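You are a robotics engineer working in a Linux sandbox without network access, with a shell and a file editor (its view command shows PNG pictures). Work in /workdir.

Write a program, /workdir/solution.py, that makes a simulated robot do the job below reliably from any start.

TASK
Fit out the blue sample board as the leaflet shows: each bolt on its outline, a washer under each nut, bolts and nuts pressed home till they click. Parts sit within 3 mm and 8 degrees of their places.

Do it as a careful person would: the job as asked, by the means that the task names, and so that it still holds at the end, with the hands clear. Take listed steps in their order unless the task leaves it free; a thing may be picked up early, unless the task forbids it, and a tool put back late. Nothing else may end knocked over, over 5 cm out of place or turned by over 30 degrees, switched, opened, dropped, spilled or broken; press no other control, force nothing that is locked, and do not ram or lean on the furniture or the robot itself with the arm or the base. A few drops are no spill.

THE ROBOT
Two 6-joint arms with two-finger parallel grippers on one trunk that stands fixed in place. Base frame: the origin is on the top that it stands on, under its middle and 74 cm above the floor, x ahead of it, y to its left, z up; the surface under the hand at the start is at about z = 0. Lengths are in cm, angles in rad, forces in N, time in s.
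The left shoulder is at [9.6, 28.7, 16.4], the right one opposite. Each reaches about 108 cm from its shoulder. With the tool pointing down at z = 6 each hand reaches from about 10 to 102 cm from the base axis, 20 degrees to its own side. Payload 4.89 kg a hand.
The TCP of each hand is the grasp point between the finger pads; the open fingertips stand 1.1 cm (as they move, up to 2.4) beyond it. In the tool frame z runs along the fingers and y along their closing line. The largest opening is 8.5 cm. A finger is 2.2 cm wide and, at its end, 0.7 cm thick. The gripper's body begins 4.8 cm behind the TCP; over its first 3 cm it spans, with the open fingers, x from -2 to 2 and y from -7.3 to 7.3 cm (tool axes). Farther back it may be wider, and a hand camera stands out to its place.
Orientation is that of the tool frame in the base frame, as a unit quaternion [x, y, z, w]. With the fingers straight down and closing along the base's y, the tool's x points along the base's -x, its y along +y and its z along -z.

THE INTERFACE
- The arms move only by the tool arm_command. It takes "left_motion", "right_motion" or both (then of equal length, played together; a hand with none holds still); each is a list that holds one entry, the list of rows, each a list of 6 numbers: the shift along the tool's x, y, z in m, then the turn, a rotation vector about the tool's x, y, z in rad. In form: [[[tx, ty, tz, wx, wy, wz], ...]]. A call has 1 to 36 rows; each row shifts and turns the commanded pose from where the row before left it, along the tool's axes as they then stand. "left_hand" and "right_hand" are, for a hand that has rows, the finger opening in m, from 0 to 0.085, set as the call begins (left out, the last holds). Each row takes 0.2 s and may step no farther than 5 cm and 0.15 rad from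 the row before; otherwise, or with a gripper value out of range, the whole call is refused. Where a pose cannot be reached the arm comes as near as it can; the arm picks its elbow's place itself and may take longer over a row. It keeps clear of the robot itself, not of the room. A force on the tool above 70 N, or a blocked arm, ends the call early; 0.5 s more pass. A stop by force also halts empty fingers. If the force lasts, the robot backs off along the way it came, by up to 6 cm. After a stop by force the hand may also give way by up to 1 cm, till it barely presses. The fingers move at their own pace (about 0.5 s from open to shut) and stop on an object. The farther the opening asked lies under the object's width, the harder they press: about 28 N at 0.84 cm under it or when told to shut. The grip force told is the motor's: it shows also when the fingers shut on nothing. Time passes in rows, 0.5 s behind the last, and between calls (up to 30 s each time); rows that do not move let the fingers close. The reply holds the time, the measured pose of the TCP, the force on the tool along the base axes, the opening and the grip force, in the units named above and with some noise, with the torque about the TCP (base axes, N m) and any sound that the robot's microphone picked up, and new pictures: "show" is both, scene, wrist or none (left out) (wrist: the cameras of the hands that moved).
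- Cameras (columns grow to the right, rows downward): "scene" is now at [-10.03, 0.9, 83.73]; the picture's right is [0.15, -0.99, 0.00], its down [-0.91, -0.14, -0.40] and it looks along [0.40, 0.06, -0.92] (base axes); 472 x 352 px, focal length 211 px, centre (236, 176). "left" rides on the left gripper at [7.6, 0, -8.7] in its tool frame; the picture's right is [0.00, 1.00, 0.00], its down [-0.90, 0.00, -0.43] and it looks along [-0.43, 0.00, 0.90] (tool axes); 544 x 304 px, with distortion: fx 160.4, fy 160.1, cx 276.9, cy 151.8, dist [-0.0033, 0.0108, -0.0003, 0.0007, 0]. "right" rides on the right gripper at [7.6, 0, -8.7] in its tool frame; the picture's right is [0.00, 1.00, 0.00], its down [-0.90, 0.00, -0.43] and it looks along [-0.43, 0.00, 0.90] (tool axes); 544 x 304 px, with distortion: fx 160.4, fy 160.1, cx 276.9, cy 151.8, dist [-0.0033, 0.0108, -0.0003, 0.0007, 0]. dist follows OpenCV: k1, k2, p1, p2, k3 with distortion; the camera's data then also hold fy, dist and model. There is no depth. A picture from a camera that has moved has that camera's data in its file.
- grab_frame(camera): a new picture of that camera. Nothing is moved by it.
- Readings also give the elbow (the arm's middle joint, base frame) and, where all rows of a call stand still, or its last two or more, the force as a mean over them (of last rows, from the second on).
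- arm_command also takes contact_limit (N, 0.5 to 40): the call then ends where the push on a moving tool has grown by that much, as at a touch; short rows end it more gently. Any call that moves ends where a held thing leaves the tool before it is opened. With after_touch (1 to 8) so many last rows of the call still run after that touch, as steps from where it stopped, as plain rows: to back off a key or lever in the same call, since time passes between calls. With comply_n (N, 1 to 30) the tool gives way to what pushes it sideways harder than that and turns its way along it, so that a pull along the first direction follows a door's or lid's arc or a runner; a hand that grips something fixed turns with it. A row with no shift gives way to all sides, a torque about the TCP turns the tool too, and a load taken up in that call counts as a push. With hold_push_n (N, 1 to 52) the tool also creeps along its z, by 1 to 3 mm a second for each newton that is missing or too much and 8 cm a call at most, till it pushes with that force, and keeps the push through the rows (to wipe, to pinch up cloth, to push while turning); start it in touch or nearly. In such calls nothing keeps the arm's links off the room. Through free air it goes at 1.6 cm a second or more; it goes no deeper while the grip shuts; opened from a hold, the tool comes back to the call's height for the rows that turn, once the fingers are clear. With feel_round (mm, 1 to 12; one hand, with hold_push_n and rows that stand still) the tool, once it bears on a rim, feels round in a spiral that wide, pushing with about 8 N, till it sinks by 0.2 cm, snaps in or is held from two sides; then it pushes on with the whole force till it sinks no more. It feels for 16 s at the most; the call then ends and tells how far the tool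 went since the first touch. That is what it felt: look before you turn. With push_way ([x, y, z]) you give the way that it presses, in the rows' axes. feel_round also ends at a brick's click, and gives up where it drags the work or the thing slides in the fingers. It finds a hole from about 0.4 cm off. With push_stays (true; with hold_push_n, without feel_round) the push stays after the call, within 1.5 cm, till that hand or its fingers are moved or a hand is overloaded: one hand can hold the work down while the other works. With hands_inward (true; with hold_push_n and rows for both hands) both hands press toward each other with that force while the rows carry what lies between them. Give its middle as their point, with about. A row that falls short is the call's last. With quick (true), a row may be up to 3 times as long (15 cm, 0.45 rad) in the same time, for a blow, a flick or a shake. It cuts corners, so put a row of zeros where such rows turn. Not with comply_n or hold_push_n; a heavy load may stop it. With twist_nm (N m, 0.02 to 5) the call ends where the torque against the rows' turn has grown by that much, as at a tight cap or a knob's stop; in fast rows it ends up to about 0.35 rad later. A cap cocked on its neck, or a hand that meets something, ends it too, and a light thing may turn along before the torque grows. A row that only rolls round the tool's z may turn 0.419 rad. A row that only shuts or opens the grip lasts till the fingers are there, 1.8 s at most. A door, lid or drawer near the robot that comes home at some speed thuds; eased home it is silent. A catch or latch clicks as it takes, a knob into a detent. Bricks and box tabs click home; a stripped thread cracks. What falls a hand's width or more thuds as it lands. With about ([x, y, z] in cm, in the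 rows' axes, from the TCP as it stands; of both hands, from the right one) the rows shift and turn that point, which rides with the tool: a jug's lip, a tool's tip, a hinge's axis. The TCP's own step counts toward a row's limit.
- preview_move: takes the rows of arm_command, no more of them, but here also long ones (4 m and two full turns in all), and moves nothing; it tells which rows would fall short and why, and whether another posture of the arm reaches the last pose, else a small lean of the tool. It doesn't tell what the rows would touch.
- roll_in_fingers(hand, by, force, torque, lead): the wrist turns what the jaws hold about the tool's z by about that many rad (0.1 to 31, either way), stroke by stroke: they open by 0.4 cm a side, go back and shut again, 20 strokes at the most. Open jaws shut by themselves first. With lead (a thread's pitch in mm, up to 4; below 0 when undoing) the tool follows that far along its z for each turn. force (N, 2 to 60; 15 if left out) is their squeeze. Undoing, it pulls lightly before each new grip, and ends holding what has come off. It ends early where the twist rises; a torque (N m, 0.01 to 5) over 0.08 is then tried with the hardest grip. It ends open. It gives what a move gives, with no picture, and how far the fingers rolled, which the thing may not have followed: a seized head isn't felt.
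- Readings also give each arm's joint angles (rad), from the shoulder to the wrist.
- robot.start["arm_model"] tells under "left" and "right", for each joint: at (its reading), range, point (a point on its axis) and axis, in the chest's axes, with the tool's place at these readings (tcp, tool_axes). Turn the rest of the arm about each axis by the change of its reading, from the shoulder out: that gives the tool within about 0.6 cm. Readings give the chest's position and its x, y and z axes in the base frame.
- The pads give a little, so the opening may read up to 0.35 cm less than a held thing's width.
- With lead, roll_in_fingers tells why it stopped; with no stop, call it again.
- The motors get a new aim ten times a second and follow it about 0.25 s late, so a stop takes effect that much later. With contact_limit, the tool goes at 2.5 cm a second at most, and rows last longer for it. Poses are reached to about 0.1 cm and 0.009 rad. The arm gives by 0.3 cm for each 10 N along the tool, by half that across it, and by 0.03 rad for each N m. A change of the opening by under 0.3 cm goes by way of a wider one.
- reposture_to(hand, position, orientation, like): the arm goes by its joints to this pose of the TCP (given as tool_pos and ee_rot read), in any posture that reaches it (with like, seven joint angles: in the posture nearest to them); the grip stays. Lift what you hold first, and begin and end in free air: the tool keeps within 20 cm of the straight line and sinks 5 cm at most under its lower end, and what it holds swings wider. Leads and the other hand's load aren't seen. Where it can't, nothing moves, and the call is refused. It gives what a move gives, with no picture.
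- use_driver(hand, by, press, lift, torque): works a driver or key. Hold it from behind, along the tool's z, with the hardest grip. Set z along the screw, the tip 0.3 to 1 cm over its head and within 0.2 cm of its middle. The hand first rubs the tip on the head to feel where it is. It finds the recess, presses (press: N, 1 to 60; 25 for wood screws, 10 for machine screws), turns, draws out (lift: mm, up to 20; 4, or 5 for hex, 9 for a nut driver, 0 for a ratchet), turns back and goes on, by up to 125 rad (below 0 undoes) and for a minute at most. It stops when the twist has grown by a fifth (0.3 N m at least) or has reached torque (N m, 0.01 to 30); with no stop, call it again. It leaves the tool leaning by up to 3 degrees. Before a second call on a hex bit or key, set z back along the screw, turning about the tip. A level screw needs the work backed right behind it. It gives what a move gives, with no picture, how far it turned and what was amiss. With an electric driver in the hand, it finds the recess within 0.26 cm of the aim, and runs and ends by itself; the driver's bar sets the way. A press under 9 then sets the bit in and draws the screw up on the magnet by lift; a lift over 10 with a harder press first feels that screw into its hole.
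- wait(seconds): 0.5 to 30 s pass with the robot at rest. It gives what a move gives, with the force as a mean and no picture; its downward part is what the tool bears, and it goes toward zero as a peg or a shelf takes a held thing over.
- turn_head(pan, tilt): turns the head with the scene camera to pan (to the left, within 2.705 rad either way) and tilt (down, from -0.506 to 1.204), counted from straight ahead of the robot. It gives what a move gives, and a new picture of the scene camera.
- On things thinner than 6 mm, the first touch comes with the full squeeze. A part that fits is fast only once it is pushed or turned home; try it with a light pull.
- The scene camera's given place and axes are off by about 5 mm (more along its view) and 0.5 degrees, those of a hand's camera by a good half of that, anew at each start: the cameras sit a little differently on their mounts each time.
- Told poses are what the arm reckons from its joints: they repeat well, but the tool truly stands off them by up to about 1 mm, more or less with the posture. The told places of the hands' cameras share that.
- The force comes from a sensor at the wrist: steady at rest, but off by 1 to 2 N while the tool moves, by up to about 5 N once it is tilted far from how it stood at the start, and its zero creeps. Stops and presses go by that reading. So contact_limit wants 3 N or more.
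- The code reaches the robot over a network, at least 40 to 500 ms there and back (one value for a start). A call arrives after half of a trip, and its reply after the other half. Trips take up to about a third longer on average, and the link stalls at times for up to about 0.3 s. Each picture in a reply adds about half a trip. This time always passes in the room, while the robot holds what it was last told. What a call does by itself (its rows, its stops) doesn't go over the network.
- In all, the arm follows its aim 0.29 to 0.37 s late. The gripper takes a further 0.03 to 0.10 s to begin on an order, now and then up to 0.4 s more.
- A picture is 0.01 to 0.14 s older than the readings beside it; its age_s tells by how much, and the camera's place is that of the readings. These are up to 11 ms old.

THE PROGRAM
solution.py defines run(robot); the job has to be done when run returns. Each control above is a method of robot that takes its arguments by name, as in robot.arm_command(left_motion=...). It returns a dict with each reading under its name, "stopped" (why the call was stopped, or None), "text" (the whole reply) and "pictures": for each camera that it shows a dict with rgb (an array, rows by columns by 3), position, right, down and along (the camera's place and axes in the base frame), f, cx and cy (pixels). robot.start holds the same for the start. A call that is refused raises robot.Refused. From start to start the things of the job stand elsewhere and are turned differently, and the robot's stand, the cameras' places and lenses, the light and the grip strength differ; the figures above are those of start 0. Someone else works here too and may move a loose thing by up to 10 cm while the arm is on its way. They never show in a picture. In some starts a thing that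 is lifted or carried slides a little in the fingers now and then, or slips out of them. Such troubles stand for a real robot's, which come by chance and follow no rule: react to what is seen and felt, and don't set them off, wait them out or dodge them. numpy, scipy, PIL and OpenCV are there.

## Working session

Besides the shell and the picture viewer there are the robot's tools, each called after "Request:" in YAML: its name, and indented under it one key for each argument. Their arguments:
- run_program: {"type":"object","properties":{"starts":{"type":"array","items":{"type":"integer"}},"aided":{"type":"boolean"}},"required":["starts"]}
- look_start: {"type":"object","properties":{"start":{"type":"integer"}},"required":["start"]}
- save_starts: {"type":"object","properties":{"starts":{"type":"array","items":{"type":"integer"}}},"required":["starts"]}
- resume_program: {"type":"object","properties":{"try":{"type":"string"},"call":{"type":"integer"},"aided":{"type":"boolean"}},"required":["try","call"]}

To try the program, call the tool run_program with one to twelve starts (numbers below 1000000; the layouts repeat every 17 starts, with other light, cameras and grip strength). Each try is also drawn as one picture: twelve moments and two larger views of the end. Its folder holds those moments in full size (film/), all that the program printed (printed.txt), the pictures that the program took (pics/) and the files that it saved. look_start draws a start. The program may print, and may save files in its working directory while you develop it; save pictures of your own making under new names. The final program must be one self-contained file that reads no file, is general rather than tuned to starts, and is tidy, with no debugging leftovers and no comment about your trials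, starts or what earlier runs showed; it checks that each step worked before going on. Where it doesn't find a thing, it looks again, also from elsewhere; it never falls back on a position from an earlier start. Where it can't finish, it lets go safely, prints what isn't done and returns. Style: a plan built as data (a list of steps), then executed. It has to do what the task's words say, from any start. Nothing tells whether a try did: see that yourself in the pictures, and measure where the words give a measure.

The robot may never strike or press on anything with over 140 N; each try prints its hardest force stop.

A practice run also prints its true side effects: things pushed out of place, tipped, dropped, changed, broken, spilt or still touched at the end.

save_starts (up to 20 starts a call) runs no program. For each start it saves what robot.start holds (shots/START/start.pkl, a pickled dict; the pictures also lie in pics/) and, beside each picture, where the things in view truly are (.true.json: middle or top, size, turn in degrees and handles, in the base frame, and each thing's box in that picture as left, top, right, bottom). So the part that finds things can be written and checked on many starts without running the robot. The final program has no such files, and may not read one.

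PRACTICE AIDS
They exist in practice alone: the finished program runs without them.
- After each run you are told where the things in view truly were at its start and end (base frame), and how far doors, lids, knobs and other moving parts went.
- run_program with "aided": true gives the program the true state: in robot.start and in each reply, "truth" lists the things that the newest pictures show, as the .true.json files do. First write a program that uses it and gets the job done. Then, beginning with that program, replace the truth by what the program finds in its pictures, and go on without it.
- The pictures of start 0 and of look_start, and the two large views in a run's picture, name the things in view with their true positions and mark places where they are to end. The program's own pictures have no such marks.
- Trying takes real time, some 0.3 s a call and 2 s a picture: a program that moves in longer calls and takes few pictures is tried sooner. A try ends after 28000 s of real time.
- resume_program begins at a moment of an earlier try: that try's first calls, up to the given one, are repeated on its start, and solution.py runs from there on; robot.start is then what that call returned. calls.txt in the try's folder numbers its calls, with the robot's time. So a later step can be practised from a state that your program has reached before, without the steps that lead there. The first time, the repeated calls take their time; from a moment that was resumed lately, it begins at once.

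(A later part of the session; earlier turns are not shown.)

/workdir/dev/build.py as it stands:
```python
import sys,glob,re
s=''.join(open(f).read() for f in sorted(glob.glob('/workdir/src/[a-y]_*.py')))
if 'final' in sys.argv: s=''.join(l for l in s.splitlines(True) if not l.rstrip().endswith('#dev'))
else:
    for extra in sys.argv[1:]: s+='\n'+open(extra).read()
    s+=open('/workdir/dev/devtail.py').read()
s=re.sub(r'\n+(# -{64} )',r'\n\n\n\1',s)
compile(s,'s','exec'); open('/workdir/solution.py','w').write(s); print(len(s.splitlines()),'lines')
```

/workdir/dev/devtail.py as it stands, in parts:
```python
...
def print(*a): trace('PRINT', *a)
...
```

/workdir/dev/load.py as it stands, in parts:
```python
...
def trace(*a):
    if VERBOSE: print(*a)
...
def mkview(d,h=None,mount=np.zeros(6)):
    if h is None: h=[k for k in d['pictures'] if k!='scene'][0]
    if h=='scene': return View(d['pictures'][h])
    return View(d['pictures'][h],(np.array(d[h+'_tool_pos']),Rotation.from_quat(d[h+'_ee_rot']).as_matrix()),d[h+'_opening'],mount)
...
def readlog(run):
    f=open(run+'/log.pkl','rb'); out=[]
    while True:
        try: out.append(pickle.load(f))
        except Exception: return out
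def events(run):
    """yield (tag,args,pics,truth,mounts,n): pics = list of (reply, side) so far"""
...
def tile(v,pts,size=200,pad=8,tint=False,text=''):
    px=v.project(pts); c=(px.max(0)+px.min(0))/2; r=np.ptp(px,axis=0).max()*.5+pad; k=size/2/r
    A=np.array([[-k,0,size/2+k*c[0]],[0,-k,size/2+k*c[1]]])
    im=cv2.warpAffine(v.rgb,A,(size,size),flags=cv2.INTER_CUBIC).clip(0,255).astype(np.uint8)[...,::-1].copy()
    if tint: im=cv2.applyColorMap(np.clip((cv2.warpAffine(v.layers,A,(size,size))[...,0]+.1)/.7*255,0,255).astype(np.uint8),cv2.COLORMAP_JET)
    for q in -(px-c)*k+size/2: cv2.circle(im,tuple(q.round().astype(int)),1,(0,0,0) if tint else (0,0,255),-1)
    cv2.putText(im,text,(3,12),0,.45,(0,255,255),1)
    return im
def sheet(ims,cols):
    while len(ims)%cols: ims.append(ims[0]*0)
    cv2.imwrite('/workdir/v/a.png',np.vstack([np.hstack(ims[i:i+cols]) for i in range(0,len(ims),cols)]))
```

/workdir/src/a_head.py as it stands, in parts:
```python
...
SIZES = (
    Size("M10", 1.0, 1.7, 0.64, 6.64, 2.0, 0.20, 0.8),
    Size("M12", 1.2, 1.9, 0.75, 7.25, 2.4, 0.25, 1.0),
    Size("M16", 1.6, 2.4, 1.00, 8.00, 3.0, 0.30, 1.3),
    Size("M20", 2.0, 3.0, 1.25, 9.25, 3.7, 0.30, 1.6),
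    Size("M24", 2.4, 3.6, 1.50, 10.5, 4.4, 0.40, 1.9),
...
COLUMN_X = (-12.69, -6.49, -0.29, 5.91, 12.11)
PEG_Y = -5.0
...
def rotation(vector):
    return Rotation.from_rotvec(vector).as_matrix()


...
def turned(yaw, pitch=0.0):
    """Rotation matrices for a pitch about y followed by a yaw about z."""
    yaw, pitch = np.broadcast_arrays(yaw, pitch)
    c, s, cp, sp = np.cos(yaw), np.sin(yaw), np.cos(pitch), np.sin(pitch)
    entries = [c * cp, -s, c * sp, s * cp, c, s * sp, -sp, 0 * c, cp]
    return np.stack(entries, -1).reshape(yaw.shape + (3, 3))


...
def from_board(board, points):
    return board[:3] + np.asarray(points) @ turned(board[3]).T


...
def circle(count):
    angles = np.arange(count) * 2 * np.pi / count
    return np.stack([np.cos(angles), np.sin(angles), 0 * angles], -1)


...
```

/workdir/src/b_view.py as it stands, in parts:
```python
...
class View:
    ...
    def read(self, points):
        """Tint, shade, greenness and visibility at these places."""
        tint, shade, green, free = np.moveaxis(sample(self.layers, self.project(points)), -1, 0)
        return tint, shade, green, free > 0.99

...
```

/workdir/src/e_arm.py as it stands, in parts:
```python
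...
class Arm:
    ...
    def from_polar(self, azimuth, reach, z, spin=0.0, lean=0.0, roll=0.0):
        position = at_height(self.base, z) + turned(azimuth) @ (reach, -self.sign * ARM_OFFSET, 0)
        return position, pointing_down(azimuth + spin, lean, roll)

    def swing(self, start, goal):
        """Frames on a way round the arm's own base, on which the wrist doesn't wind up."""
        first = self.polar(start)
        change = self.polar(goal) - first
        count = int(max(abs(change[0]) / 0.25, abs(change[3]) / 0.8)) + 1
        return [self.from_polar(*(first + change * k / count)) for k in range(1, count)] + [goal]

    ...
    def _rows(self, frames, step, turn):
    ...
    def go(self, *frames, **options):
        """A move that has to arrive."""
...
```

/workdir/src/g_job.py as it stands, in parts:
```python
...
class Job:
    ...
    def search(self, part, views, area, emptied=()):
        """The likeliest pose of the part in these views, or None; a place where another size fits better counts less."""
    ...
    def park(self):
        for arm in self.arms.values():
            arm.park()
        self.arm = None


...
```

```bash
cd /workdir && cat > dev/x2.py <<'E'
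def run(robot):
    job = Job(robot)
    for pan in (2.5, -2.5):
        robot.turn_head(pan=pan, tilt=0.7)
    L, R = job.arms['left'], job.arms['right']
    R.park()
    L.go(*L.swing(L.frame, L.from_polar(0.6, 36, 25)), opening=4.0)
    def first_short(arm, way, frames):
        rows0 = arm._rows(way, 100, 2.0); rows = arm._rows(way + frames, 100, 2.0)
        t = robot.preview_move(**{f"{arm.side}_motion": [rows]})['text']
        m = re.search(r'short: row ([0-9, ]+)', t)
        return [int(v) - len(rows0) - 1 for v in m[1].split(',') if v.strip()] if m else []
    rs = np.arange(30, 1, -1.5)
    for out in (0, 0.2, 0.4):
        for z in (2.5, 7, 11.5, 16):
            line = []
            for spin in np.arange(-3, 3.01, 0.5):
                def fr(r):
                    p, a = L.from_polar(0.6, r, z, spin)
                    return p, rotation(turned(0.6) @ np.array([0, -out, 0])) @ a
                s = first_short(L, L.swing(L.frame, fr(36)), [fr(r) for r in rs])
                line.append(f'{rs[s[0]] if s and s[0]>=0 else (99 if s else 0):5.1f}')
            trace('MAP', out, f'{z:5.1f}', *line)
E
python3 dev/build.py dev/x2.py
```

```text
1131 lines
```

Request:
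run_program:
  starts: [9]
  aided: true

```text
start 9: the program ran to its end; ended at 49 s after 161 calls; force stops 0; side effects: none; picture: runs/011_start9/film.png
truly, at the start (base frame, cm): blue sample board middle [33.5, 3.0, 2.7], turned -90.0 degrees; size ten washer middle [45.3, -37.0, 2.7], turned -94.0 degrees; size twelve washer middle [46.1, -27.5, 2.7], turned -94.0 degrees; size sixteen washer middle [45.0, -41.8, 2.8], turned -94.0 degrees; size twenty washer middle [46.5, -22.7, 2.8], turned -94.0 degrees; size twenty-four washer middle [45.7, -32.3, 2.8], turned -94.0 degrees; size ten bolt middle [34.7, 39.6, 2.3], turned -85.0 degrees; size twelve nut middle [48.3, -47.8, 0.5], turned 3.0 degrees; size twelve bolt middle [47.8, 44.6, 0.8], turned -32.0 degrees; size twenty nut middle [32.4, -18.2, 0.8], turned -63.0 degrees; size twenty bolt middle [46.7, 23.4, 1.3], turned -96.0 degrees; size twenty-four nut middle [17.0, -1.8, 1.0], turned 113.0 degrees; size twenty-four bolt middle [47.1, 32.2, 1.7], turned -121.0 degrees; leaflet middle [61.4, 3.0, 13.3], turned -90.0 degrees; washer board middle [45.7, -32.3, 1.6], turned -94.0 degrees; pivot nut middle [46.7, 48.8, 0.7], turned -65.0 degrees
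truly, at the end (base frame, cm): size twelve bolt middle [47.8, 44.6, 0.8], turned -32.0 degrees; size twenty bolt middle [46.1, 23.4, 1.3], turned -96.0 degrees; size twenty-four bolt middle [47.1, 32.2, 1.7], turned -121.0 degrees; pivot nut middle [46.7, 48.8, 0.7], turned -65.0 degrees; short divider middle [15.5, -77.6, 3.0], turned 0.0 degrees; short divider middle [15.5, -80.8, 3.0], turned 0.0 degrees; short divider middle [15.5, -84.0, 3.0], turned 0.0 degrees; short divider middle [15.5, -87.2, 3.0], turned 0.0 degrees; short divider middle [15.5, -90.4, 3.0], turned 0.0 degrees; short divider holder middle [15.5, -84.0, 1.2], turned 0.0 degrees; long divider middle [24.5, -84.0, 3.0], turned -90.0 degrees
```

```bash
cd /workdir && grep MAP runs/011_start9/out.txt; grep "would fall" runs/011_start9/out.txt | head -2; ls runs/011_start9/pics; python3 - <<'E'
import cv2,glob,numpy as np
f=sorted(glob.glob('/workdir/runs/011_start9/pics/*scene.png'))
cv2.imwrite('/workdir/v/a.png',np.hstack([cv2.imread(x) for x in f[-2:]]))
exec(open('/workdir/dev/load.py').read())
L=readlog('/workdir/runs/011_start9')
print([x[3]['text'] for t,x in L if t=='call' and 'would fall' in x[3]['text']][3][:900])
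E
```

```text
  18 MAP 0   2.5  21.0  21.0  21.0  21.0  21.0  21.0  21.0  21.0  21.0  21.0  21.0  21.0  21.0
  31 MAP 0   7.0  13.5  13.5  13.5  15.0  13.5  16.5  18.0  16.5  13.5  15.0  13.5  13.5  13.5
  44 MAP 0  11.5  12.0  12.0  13.5  15.0  13.5  15.0  15.0  15.0  13.5  15.0  13.5  12.0  12.0
  57 MAP 0  16.0   9.0  10.5  12.0  13.5  12.0  10.5  10.5  10.5  12.0  13.5  13.5  10.5   9.0
  70 MAP 0.2   2.5  25.5  25.5  25.5  25.5  25.5  25.5  25.5  25.5  25.5  25.5  25.5  25.5  25.5
  83 MAP 0.2   7.0  22.5  22.5  22.5  22.5  22.5  22.5  22.5  22.5  22.5  22.5  22.5  22.5  22.5
  96 MAP 0.2  11.5  15.0  15.0  15.0  16.5  15.0  16.5  18.0  18.0  15.0  16.5  16.5  13.5  15.0
 109 MAP 0.2  16.0  12.0  12.0  13.5  13.5  13.5  13.5  15.0  13.5  13.5  15.0  13.5  12.0  12.0
 122 MAP 0.4   2.5  30.0  30.0  30.0  30.0  30.0  30.0  30.0  30.0  30.0  30.0  30.0  30.0  30.0
 135 MAP 0.4   7.0  30.0  30.0  30.0  30.0  30.0  30.0  30.0  30.0  30.0  30.0  30.0  30.0  30.0
 148 MAP 0.4  11.5  25.5  25.5  25.5  25.5  25.5  25.5  25.5  25.5  25.5  25.5  25.5  25.5  25.5
 161 MAP 0.4  16.0  15.0  15.0  16.5  16.5  15.0  16.5  19.5  18.0  15.0  16.5  16.5  13.5  15.0
   6          > preview ["left hand would fall short: row 11, 12, 13, 14, 15, 16, 17, 18, 19, 20, 21, 22, 23, 24 (row 11: the arm would meet the robot's body; short by 0.4 cm a"]
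   7          > preview ["left hand would fall short: row 11, 12, 13, 14, 15, 16, 17, 18, 19, 20, 21, 22, 23, 24 (row 11: the arm would meet the robot's body; short by 0.4 cm a"]
000_left.json
000_left.png
000_right.json
000_right.png
000_scene.json
000_scene.png
001_scene.json
001_scene.png
002_scene.json
002_scene.png
left hand would fall short: row 9, 10, 11, 12, 13, 14, 15, 16, 17, 18, 19, 20, 21, 22 (row 9: the arm would meet the robot's body; short by 0.5 cm and 0.0 rad; no clear posture reaches the last pose from here; it does with the tool turned by [0.419, 0.332, 0.0] rad about the base axes)
```

View /workdir/v/a.png

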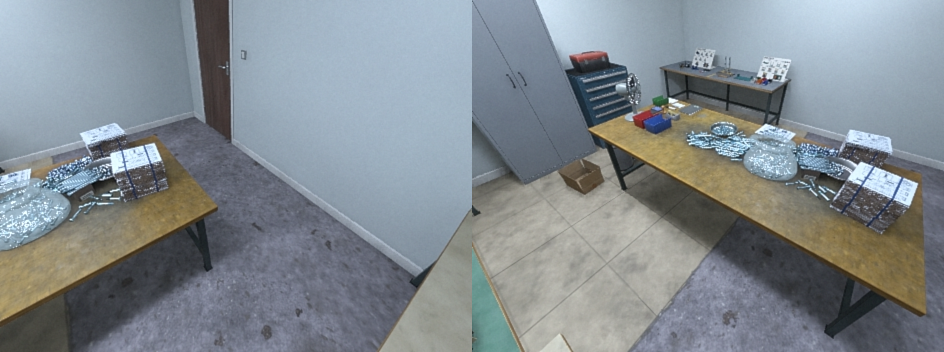

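```bash
cd /workdir && cat dev/x1.py dev/t14.py dev/mkset.py; tail -42 runs/010_start7/solution.py | head -0; sed -n '/^def run/,$p' runs/010_start7/solution.py | sed -n '14,60p' | cut -c1-200 | head -50; python3 - <<'E'
exec(open('/workdir/dev/load.py').read())
L=readlog('/workdir/runs/008_start9')
d=[x[3] for t,x in L if t=='call' and 'heard' in x[3]['text']][0]
print({k:v for k,v in d.items() if not k.startswith(('left','right','chest','pic','truth','text'))})
import collections
C=collections.Counter()
for r in glob.glob('/workdir/runs/0*/out.txt'):
    C.update(re.findall(r"heard: ([^']*)",open(r).read()))
print(C)
ims=[]
for tag,x,pics,T,n in events('/workdir/runs/008_start9'):
    if tag in('over','done') and x[0] in(('washer',4),('nut',1)): ims.append(pics[-1][0]['pictures'][pics[-1][1]]['rgb'][...,::-1])
print(T['blue sample board'],T['pivot nut'],T['washer board'],T['bolt rest'])
sheet(ims,2)
E
```

```text
def run(robot):
    arm = Arm(robot, 'right'); part = Part('washer', 4); top = arm.frame
    for op in (0.0, 4.0):
        arm.go(top, opening=op, rest=3); arm.home_in(raised(top, -0.3)); line = ''
        for k in range(16):
            d = arm.shift(-0.15 * UP); line += f" {arm.position[2]:.2f}:{np.round(arm.force).astype(int)}{arm.opening}{d.get('heard', '')}"
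        trace('RES', d['right_grasp_force'], line); arm.look(); trace(truth_seat(part))
exec(open('load.py').read())
S=pickle.load(open('picks.pkl','rb')); E=[]; seen=set()
for run,n,p,pose,pics,t in S:
    p=Part(*p)
    if p.kind!=sys.argv[1] or (run,p) in seen: continue
    seen.add((run,p)); V=[mkview(*q) for q in pics]
    s,q=settle(p,pose,V); r=fit_part(p,q*(1,1,1,1,-1)+(0,0,0,np.pi if p.kind=='bolt' else np.pi/6,0),V,np.array(SPREADS[p.kind])*(.5,.5,.5,.5*(p.kind=='bolt'),.5))[0]
    riv=max(settle(Part(p.kind,c),q,V)[0] for c in (p.column-1,p.column+1) if 0<=c<5)
    e=(q[:3]-t['centre'])@turned(q[3]); dy=np.degrees(wrap(q[3]-np.radians(t['yaw']+90),np.pi/3 if p.kind=='nut' else 2*np.pi))*(p.kind!='washer')
    last=fit_part(p,q,V[-1:],(.03,.03,0,0,0))[0]
    E.append([*e,s,s-r,s-riv,last])
    if np.abs(e).max()>.25 or (s-r<.05 and p.kind=='bolt') or s-riv<.03 or s<.52 or abs(dy)>8 or last<.45: print(run,n,p,e,f'{s:.2f} rev {r:.2f} riv {riv:.2f} last {last:.2f} dy {dy:.0f} pitch {q[4]:.2f}')
print(len(E),np.mean(E,0),np.std(E,0),np.min(E,0))
exec(open('/workdir/dev/load.py').read())
S=[]
for run in sorted(sum([glob.glob('/workdir/runs/'+a) for a in sys.argv[1:]],[])):
    for tag,x,pics,T,n in events(run):
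        if tag=='pick' and tname(Part(*x[0])) in T: S.append((run[14:],n,x[0],x[1],pics[-x[2]:],T[tname(Part(*x[0]))]))
pickle.dump(S,open('/workdir/dev/picks.pkl','wb')); print(len(S))


def run(robot):
    arm = Arm(robot, 'right'); part = Part('washer', 4); top = arm.frame
    for op in (0.0, 4.0):
        arm.go(top, opening=op, rest=3); arm.home_in(raised(top, -0.3)); line = ''
        for k in range(16):
            d = arm.shift(-0.15 * UP); line += f" {arm.position[2]:.2f}:{np.round(arm.force).astype(int)}{arm.opening}{d.get('heard', '')}"
        trace('RES', d['right_grasp_force'], line); arm.look(); trace(truth_seat(part))


# ---- dev logging
import pickle as _pk, builtins as _b, traceback as _tb
np.set_printoptions(suppress=True, linewidth=200, precision=2, legacy='1.25')
_out = None; _log = None; _TRUTH = {}; _N = [0, 0.0]
_NAMES = ['ten', 'twelve', 'sixteen', 'twenty', 'twenty-four']
def trace(*a): _b.print(f'{_N[0]:4d}', *a, file=_out, flush=True)
def print(*a): trace('PRINT', *a)
def keep(tag, *a): _pk.dump((tag, [tuple(x) if isinstance(x, Part) else x for x in a]), _log); _log.flush()
def _true(part): return _TRUTH.get(f'size {_NAMES[part.column]} {part.kind}')
def truth_error(part, pose):
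    t = _true(part)
    if not t: return ''
    per = {'bolt': 2 * np.pi, 'nut': np.pi / 3, 'washer': 1e-9}[part.kind]
    return f"TRUE err {(pose[:3] - t['centre']) @ turned(pose[3])} yaw {np.degrees(wrap(pose[3] - np.radians(t['yaw'] + 90), per)):.0f} tilt {t['tilt']}"
def truth_seat(part):
    t, b = _true(part), _TRUTH.get('blue sample board')
    if not t or not b: return ''
    return f"TRUE seat {to_board(np.array([*b['centre'][:2], BOARD_TOP, np.radians(b['yaw'])]), t['centre']) - part.seat} yaw {t['yaw'] - b['yaw']} tilt {t['tilt']}"
class _Proxy:
    def __init__(s, robot): s._r = robot; s.start = robot.start; s.Refused = robot.Refused
    def __getattr__(s, name):
        def call(**kw):
            d = getattr(s._r, name)(**kw); _N[0] += 1
            for t in d.get('truth') or []: _TRUTH[t['name']] = t
            extra = [l[:150] for l in d['text'].split('\n') if not l.startswith(('left_', 'right_', 'chest', 'head ', 'time', 'left joints', 'right joints')) and 'changed by as much' not in l]
            if extra and (name != 'preview_move' or 'would fall' in d['text']): trace('         >', name[:7], extra)
            _pk.dump(('call', (_N[0], name, kw, dict(d))), _log); _log.flush()
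            return d
        return call
_run = run
def run(robot):
    global _out, _log
    _out = open('out.txt', 'w'); _log = open('log.pkl', 'wb')
    try: _run(_Proxy(robot))
    except Exception: trace(_tb.format_exc()); raise
{'stopped': "stopped in row 22 (left hand): the force on the tool changed by as much as was asked; the commanded pose now lies on the row's line, as far along as the tool got", 'time': 143.7, 'head pan, tilt': [0.0, 1.148], 'heard': 'snap', 'stopped in row 22 (left hand)': "the force on the tool changed by as much as was asked; the commanded pose now lies on the row's line, as far along as the tool got"}
Counter({'snap': 103, 'pop': 37, 'snap, pop': 1, 'pop, pop': 1})
{'name': 'blue sample board', 'centre': [33.5, 2.8, 2.7], 'size': [33.0, 20.0, 5.3], 'yaw': -89.0, 'tilt': 0, 'foot_top_z': [0.0, 5.4]} {'name': 'pivot nut', 'centre': [46.7, 48.8, 0.7], 'size': [2.4, 2.8, 1.3], 'yaw': -65.0, 'tilt': 0, 'foot_top_z': [0.0, 1.3]} {'name': 'washer board', 'centre': [45.7, -32.3, 1.6], 'size': [25.2, 6.0, 3.2], 'yaw': -94.0, 'tilt': 0, 'foot_top_z': [0.0, 3.2]} {'name': 'bolt rest', 'centre': [35.1, 34.3, 2.2], 'size': [24.4, 6.8, 4.5], 'yaw': -86.0, 'tilt': 0, 'foot_top_z': [0.0, 4.5]}
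```

View /workdir/v/a.png

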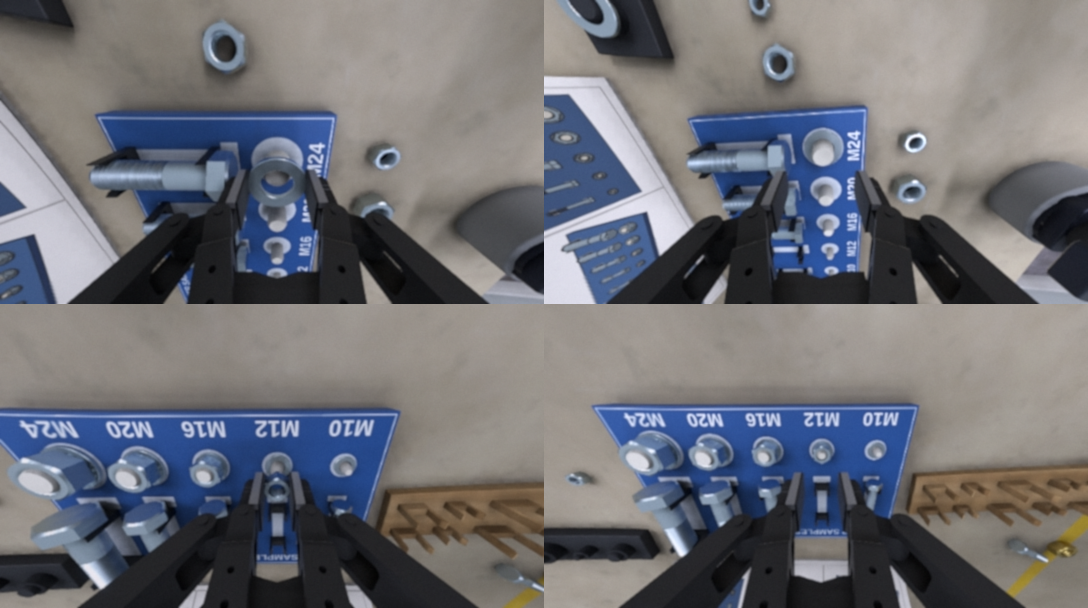

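```bash
cd /workdir/dev && (python3 t9.py 0 4 > a.txt & python3 t9.py 4 8 > b.txt; wait); cat a.txt b.txt | cut -c1-250
```

```text
../runs/005_start18/log.pkl
   bolt  | r0 0.74/0.58 | r0 0.67/0.68 !![36.2 59.9  1.9] | r0 0.86/0.57 | r0 0.67/0.70 !![36.7 49.5  0.8] | r0 0.81/0.35
   washer  | r0 0.78/0.52 | r0 0.75/0.53 | r2 0.80/0.57 | r0 0.78/0.82 !![ 42.2 -24.    2.5] | r0 0.81/0.47
   nut  | r0 0.59/0.33 | r0 0.61/0.32 | r0 0.61/0.34 | r0 0.63/0.37 | r0 0.48/0.34 yaw8
../runs/005_start19/log.pkl
   bolt  | r0 0.70/0.55 | r0 0.70/0.57 | r0 0.74/0.55 | r0 0.75/0.63 | r0 0.86/0.51
   washer  | r1 0.79/0.52 | r0 0.81/0.59 | r1 0.81/0.61 | r2 0.84/0.72 | r4 0.79/0.65
   nut  | r0 0.70/0.39 | r0 0.74/0.37 | r0 0.72/0.36 | r0 0.70/0.53 | r0 0.68/0.45 yaw25
../runs/005_start21/log.pkl
   bolt  | r0 0.76/0.41 yaw92 | r0 0.57/0.58 !![45.8 10.   2.3] | r0 0.70/0.67 | r0 0.65/0.64 !![40.7 34.   1.9] | r0 0.84/0.53
   washer  | r0 0.93/0.50 | r1 0.89/0.52 | r1 0.89/0.52 | r0 0.93/0.87 | r0 0.90/0.41
   nut  | r0 0.68/0.39 | r0 0.75/0.37 | r0 0.70/0.41 | r0 0.73/0.57 | r0 0.72/0.40
../runs/005_start22/log.pkl
   bolt  | r0 0.80/0.52 | r0 0.65/0.50 | r0 0.79/0.50 | r0 0.76/0.67 | r0 0.86/0.56
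   washer  | r0 0.82/0.51 | r2 0.78/0.58 | r1 0.81/0.54 | r1 0.82/0.72 | r0 0.80/0.59
   nut  | r0 0.73/0.34 | r0 0.71/0.37 | r0 0.68/0.37 | r0 0.65/0.47 | r0 0.57/0.34
bolt [ 0.006 -0.018 -0.004 -0.129] [ 0.084  0.222  0.251 20.071] [ 0.147  0.879  1.049 91.689]
washer [-0.006 -0.034 -0.096  0.   ] [0.049 0.09  0.065 0.   ] [0.114 0.151 0.203 0.   ]
nut [-0.051 -0.003  0.     1.101] [0.121 0.126 0.024 5.856] [ 0.342  0.374  0.05  24.787]
../runs/005_start23/log.pkl
   bolt  | r0 0.73/0.57 yaw-179 | r0 0.81/0.74 | r0 0.84/0.56 | r0 0.82/0.68 | r0 0.88/0.52
   washer  | r0 0.97/0.43 | r0 0.92/0.49 | r1 0.97/0.62 | r0 0.95/0.72 | r1 0.99/0.53
   nut  | r0 0.77/0.33 | r0 0.84/0.37 | r0 0.93/0.40 | r0 0.81/0.50 | r0 0.70/0.36
../runs/005_start28/log.pkl
   bolt  | r0 0.68/0.44 | r0 0.73/0.54 | r0 0.78/0.53 | r0 0.84/0.70 | r0 0.87/0.44
   washer  | r0 0.87/0.47 | r1 0.88/0.66 | r1 0.85/0.60 | r0 0.88/0.66 | r0 0.85/0.43
   nut  | r0 0.73/0.36 | r0 0.72/0.32 | r0 0.49/0.36 | r0 0.76/0.50 | r0 0.76/0.36
../runs/005_start32/log.pkl
   bolt  | r0 0.76/0.53 | r0 0.80/0.55 | r0 0.80/0.54 yaw-179 | r0 0.77/0.70 | r0 0.87/0.53
   washer  | r0 0.94/0.40 | r0 0.82/0.49 | r1 0.93/0.52 | r0 0.90/0.69 | r0 0.93/0.37
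   nut  | r0 0.60/0.39 | r0 0.64/0.36 | r0 0.74/0.37 | r0 0.76/0.55 | r0 0.72/0.35
../runs/005_start33/log.pkl
   bolt  | r0 0.70/0.34 | r0 0.80/0.45 | r0 0.87/0.59 | r0 0.84/0.67 | r0 0.94/0.40
   washer  | r0 0.88/0.50 | r1 0.85/0.60 | r0 0.87/0.55 | r0 0.87/0.78 | r0 0.86/0.56
   nut  | r0 0.70/0.35 | r0 0.73/0.34 | r0 0.79/0.37 | r0 0.75/0.49 | r0 0.62/0.34 yaw-13
bolt [-0.007 -0.105  0.007 -0.205] [ 0.062  0.094  0.133 53.612] [  0.147   0.434   0.317 179.454]
washer [-0.005 -0.004 -0.123 -0.   ] [0.044 0.055 0.086 0.   ] [0.09  0.128 0.325 0.   ]
nut [-0.007 -0.042  0.     0.129] [0.085 0.062 0.024 3.768] [ 0.222  0.209  0.05  12.753]
```

```bash
cd /workdir && python3 --version; grep -B9 -A3 "eased.*False" runs/008*/out.txt | cut -c6-150 | head -40; grep -h "felt" runs/008*/out.txt | head; python3 - <<'E'
exec(open('/workdir/dev/load.py').read())
ims=[]
for tag,x,pics,T,n in events('/workdir/runs/008_start9'):
    if tag=='over' and x[0] in(('bolt',4),('bolt',2)):
        v=mkview(*pics[-1]); b=x[2]
        for c in (4,3,2,1,0):
            s=SIZES[c]; h=s.washer_high+s.nut_high+0.3
            pts=from_board(b,circle(10)*0.4*s.thread+(COLUMN_X[c],PEG_Y,h))
            ims.append(tile(v,pts,200,18,text=s.name))
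sheet(ims[:10],5)
E
```

```text
Python 3.13.15
008_start0/out.txt- 172       press [30.78  8.33  6.28] [-2.3  0.2  6.6] False
008_start0/out.txt- 173       press [30.77  8.33  6.08] [-2.2  0.2  6.4] False
008_start0/out.txt- 174       press [30.77  8.32  5.95] [-1.8  0.7  6.4] False
008_start0/out.txt- 175       press [30.78  8.35  5.84] [ 0.2 -1.9  6.3] False
008_start0/out.txt- 176       press [30.75  8.33  5.79] [-0.8  1.5 11.2] False
008_start0/out.txt- 177       press [30.75  8.34  5.79] [-1.3 -0.8 14.4] False
008_start0/out.txt- 178       press [30.75  8.33  5.78] [-2.   3.2 17.7] False
008_start0/out.txt- 179       press [30.75  8.33  5.77] [-2.7  1.2 22.6] False
008_start0/out.txt- 180       press [30.78  8.34  5.65] [-2.8  1.1 23.2] False
008_start0/out.txt: 182       eased [-0.8 -0.2 14.9] False
008_start0/out.txt- 184       done False TRUE seat [-0.01 -0.1   0.72] yaw 172.0 tilt 35
008_start0/out.txt- 184 fit the M12 bolt
008_start0/out.txt- 184    TRUTH {'name': 'size twelve bolt', 'centre': [19.8, 36.0, 0.8], 'size': [1.9, 7.2, 2.2], 'yaw': -66.0, 'tilt': 30, 'fo

008_start7/out.txt- 370       board [37.15  8.03  2.08  4.62] 105 1.0 0.68
008_start7/out.txt- 371       board [37.14  8.05  2.09  4.62] 100 1.0 0.74
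008_start7/out.txt- 374       over TRUE seat [-0.02 -0.07  2.98] yaw 180.0 tilt 0 F [ 0.5  0.  -0.2]
008_start7/out.txt- 375       in [-0.05 -0.05  0.18] F [-0.1  0.6 -0.2]
008_start7/out.txt- 375       press [31.47 -3.04  5.36] [-0.1  0.6 -0.2] False
008_start7/out.txt- 376       press [31.45 -3.01  5.29] [-0.6  0.2  1.3] False
008_start7/out.txt- 377          > arm_com ['heard: snap']
008_start7/out.txt- 377       press [31.42 -3.01  5.21] [-2.5 -0.7  5.2] True
008_start7/out.txt- 378          > arm_com ['heard: snap, pop']
008_start7/out.txt: 378       eased [ 0.8 -0.1  2.5] False
008_start7/out.txt- 379          > arm_com ['heard: pop']
008_start7/out.txt- 380       done False TRUE seat [0.07 0.04 0.08] yaw 180.0 tilt 0
008_start7/out.txt- 380 fit the M20 nut
 278       felt [-0.08 -0.07  0.61] F [-0.8  0.6  0.4]
 571       felt [-0.1   0.03  0.03] F [-0.3  0.4  0.9]
 235       felt [-0.03 -0.17  0.57] F [  6.4 -15.    9.8]
 253       felt [-0.03 -0.02  0.56] F [-1.1  1.9  7.9]
 373       felt [-0.05  0.    0.03] F [ 0.1 -0.9  0.1]
 225       felt [-0.09 -0.06  0.53] F [0.6 0.8 1.9]
 220       felt [-0.07  0.01  0.51] F [-0.5  0.4  1.1]
 355       felt [-0.31  0.1   0.3 ] F [0.2 0.1 0.6]
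 386       felt [-0.04 -0.05  0.  ] F [0.1 0.3 1.4]
 203       felt [-0.22 -0.16  0.58] F [-5.2 11.4  6.5]
```

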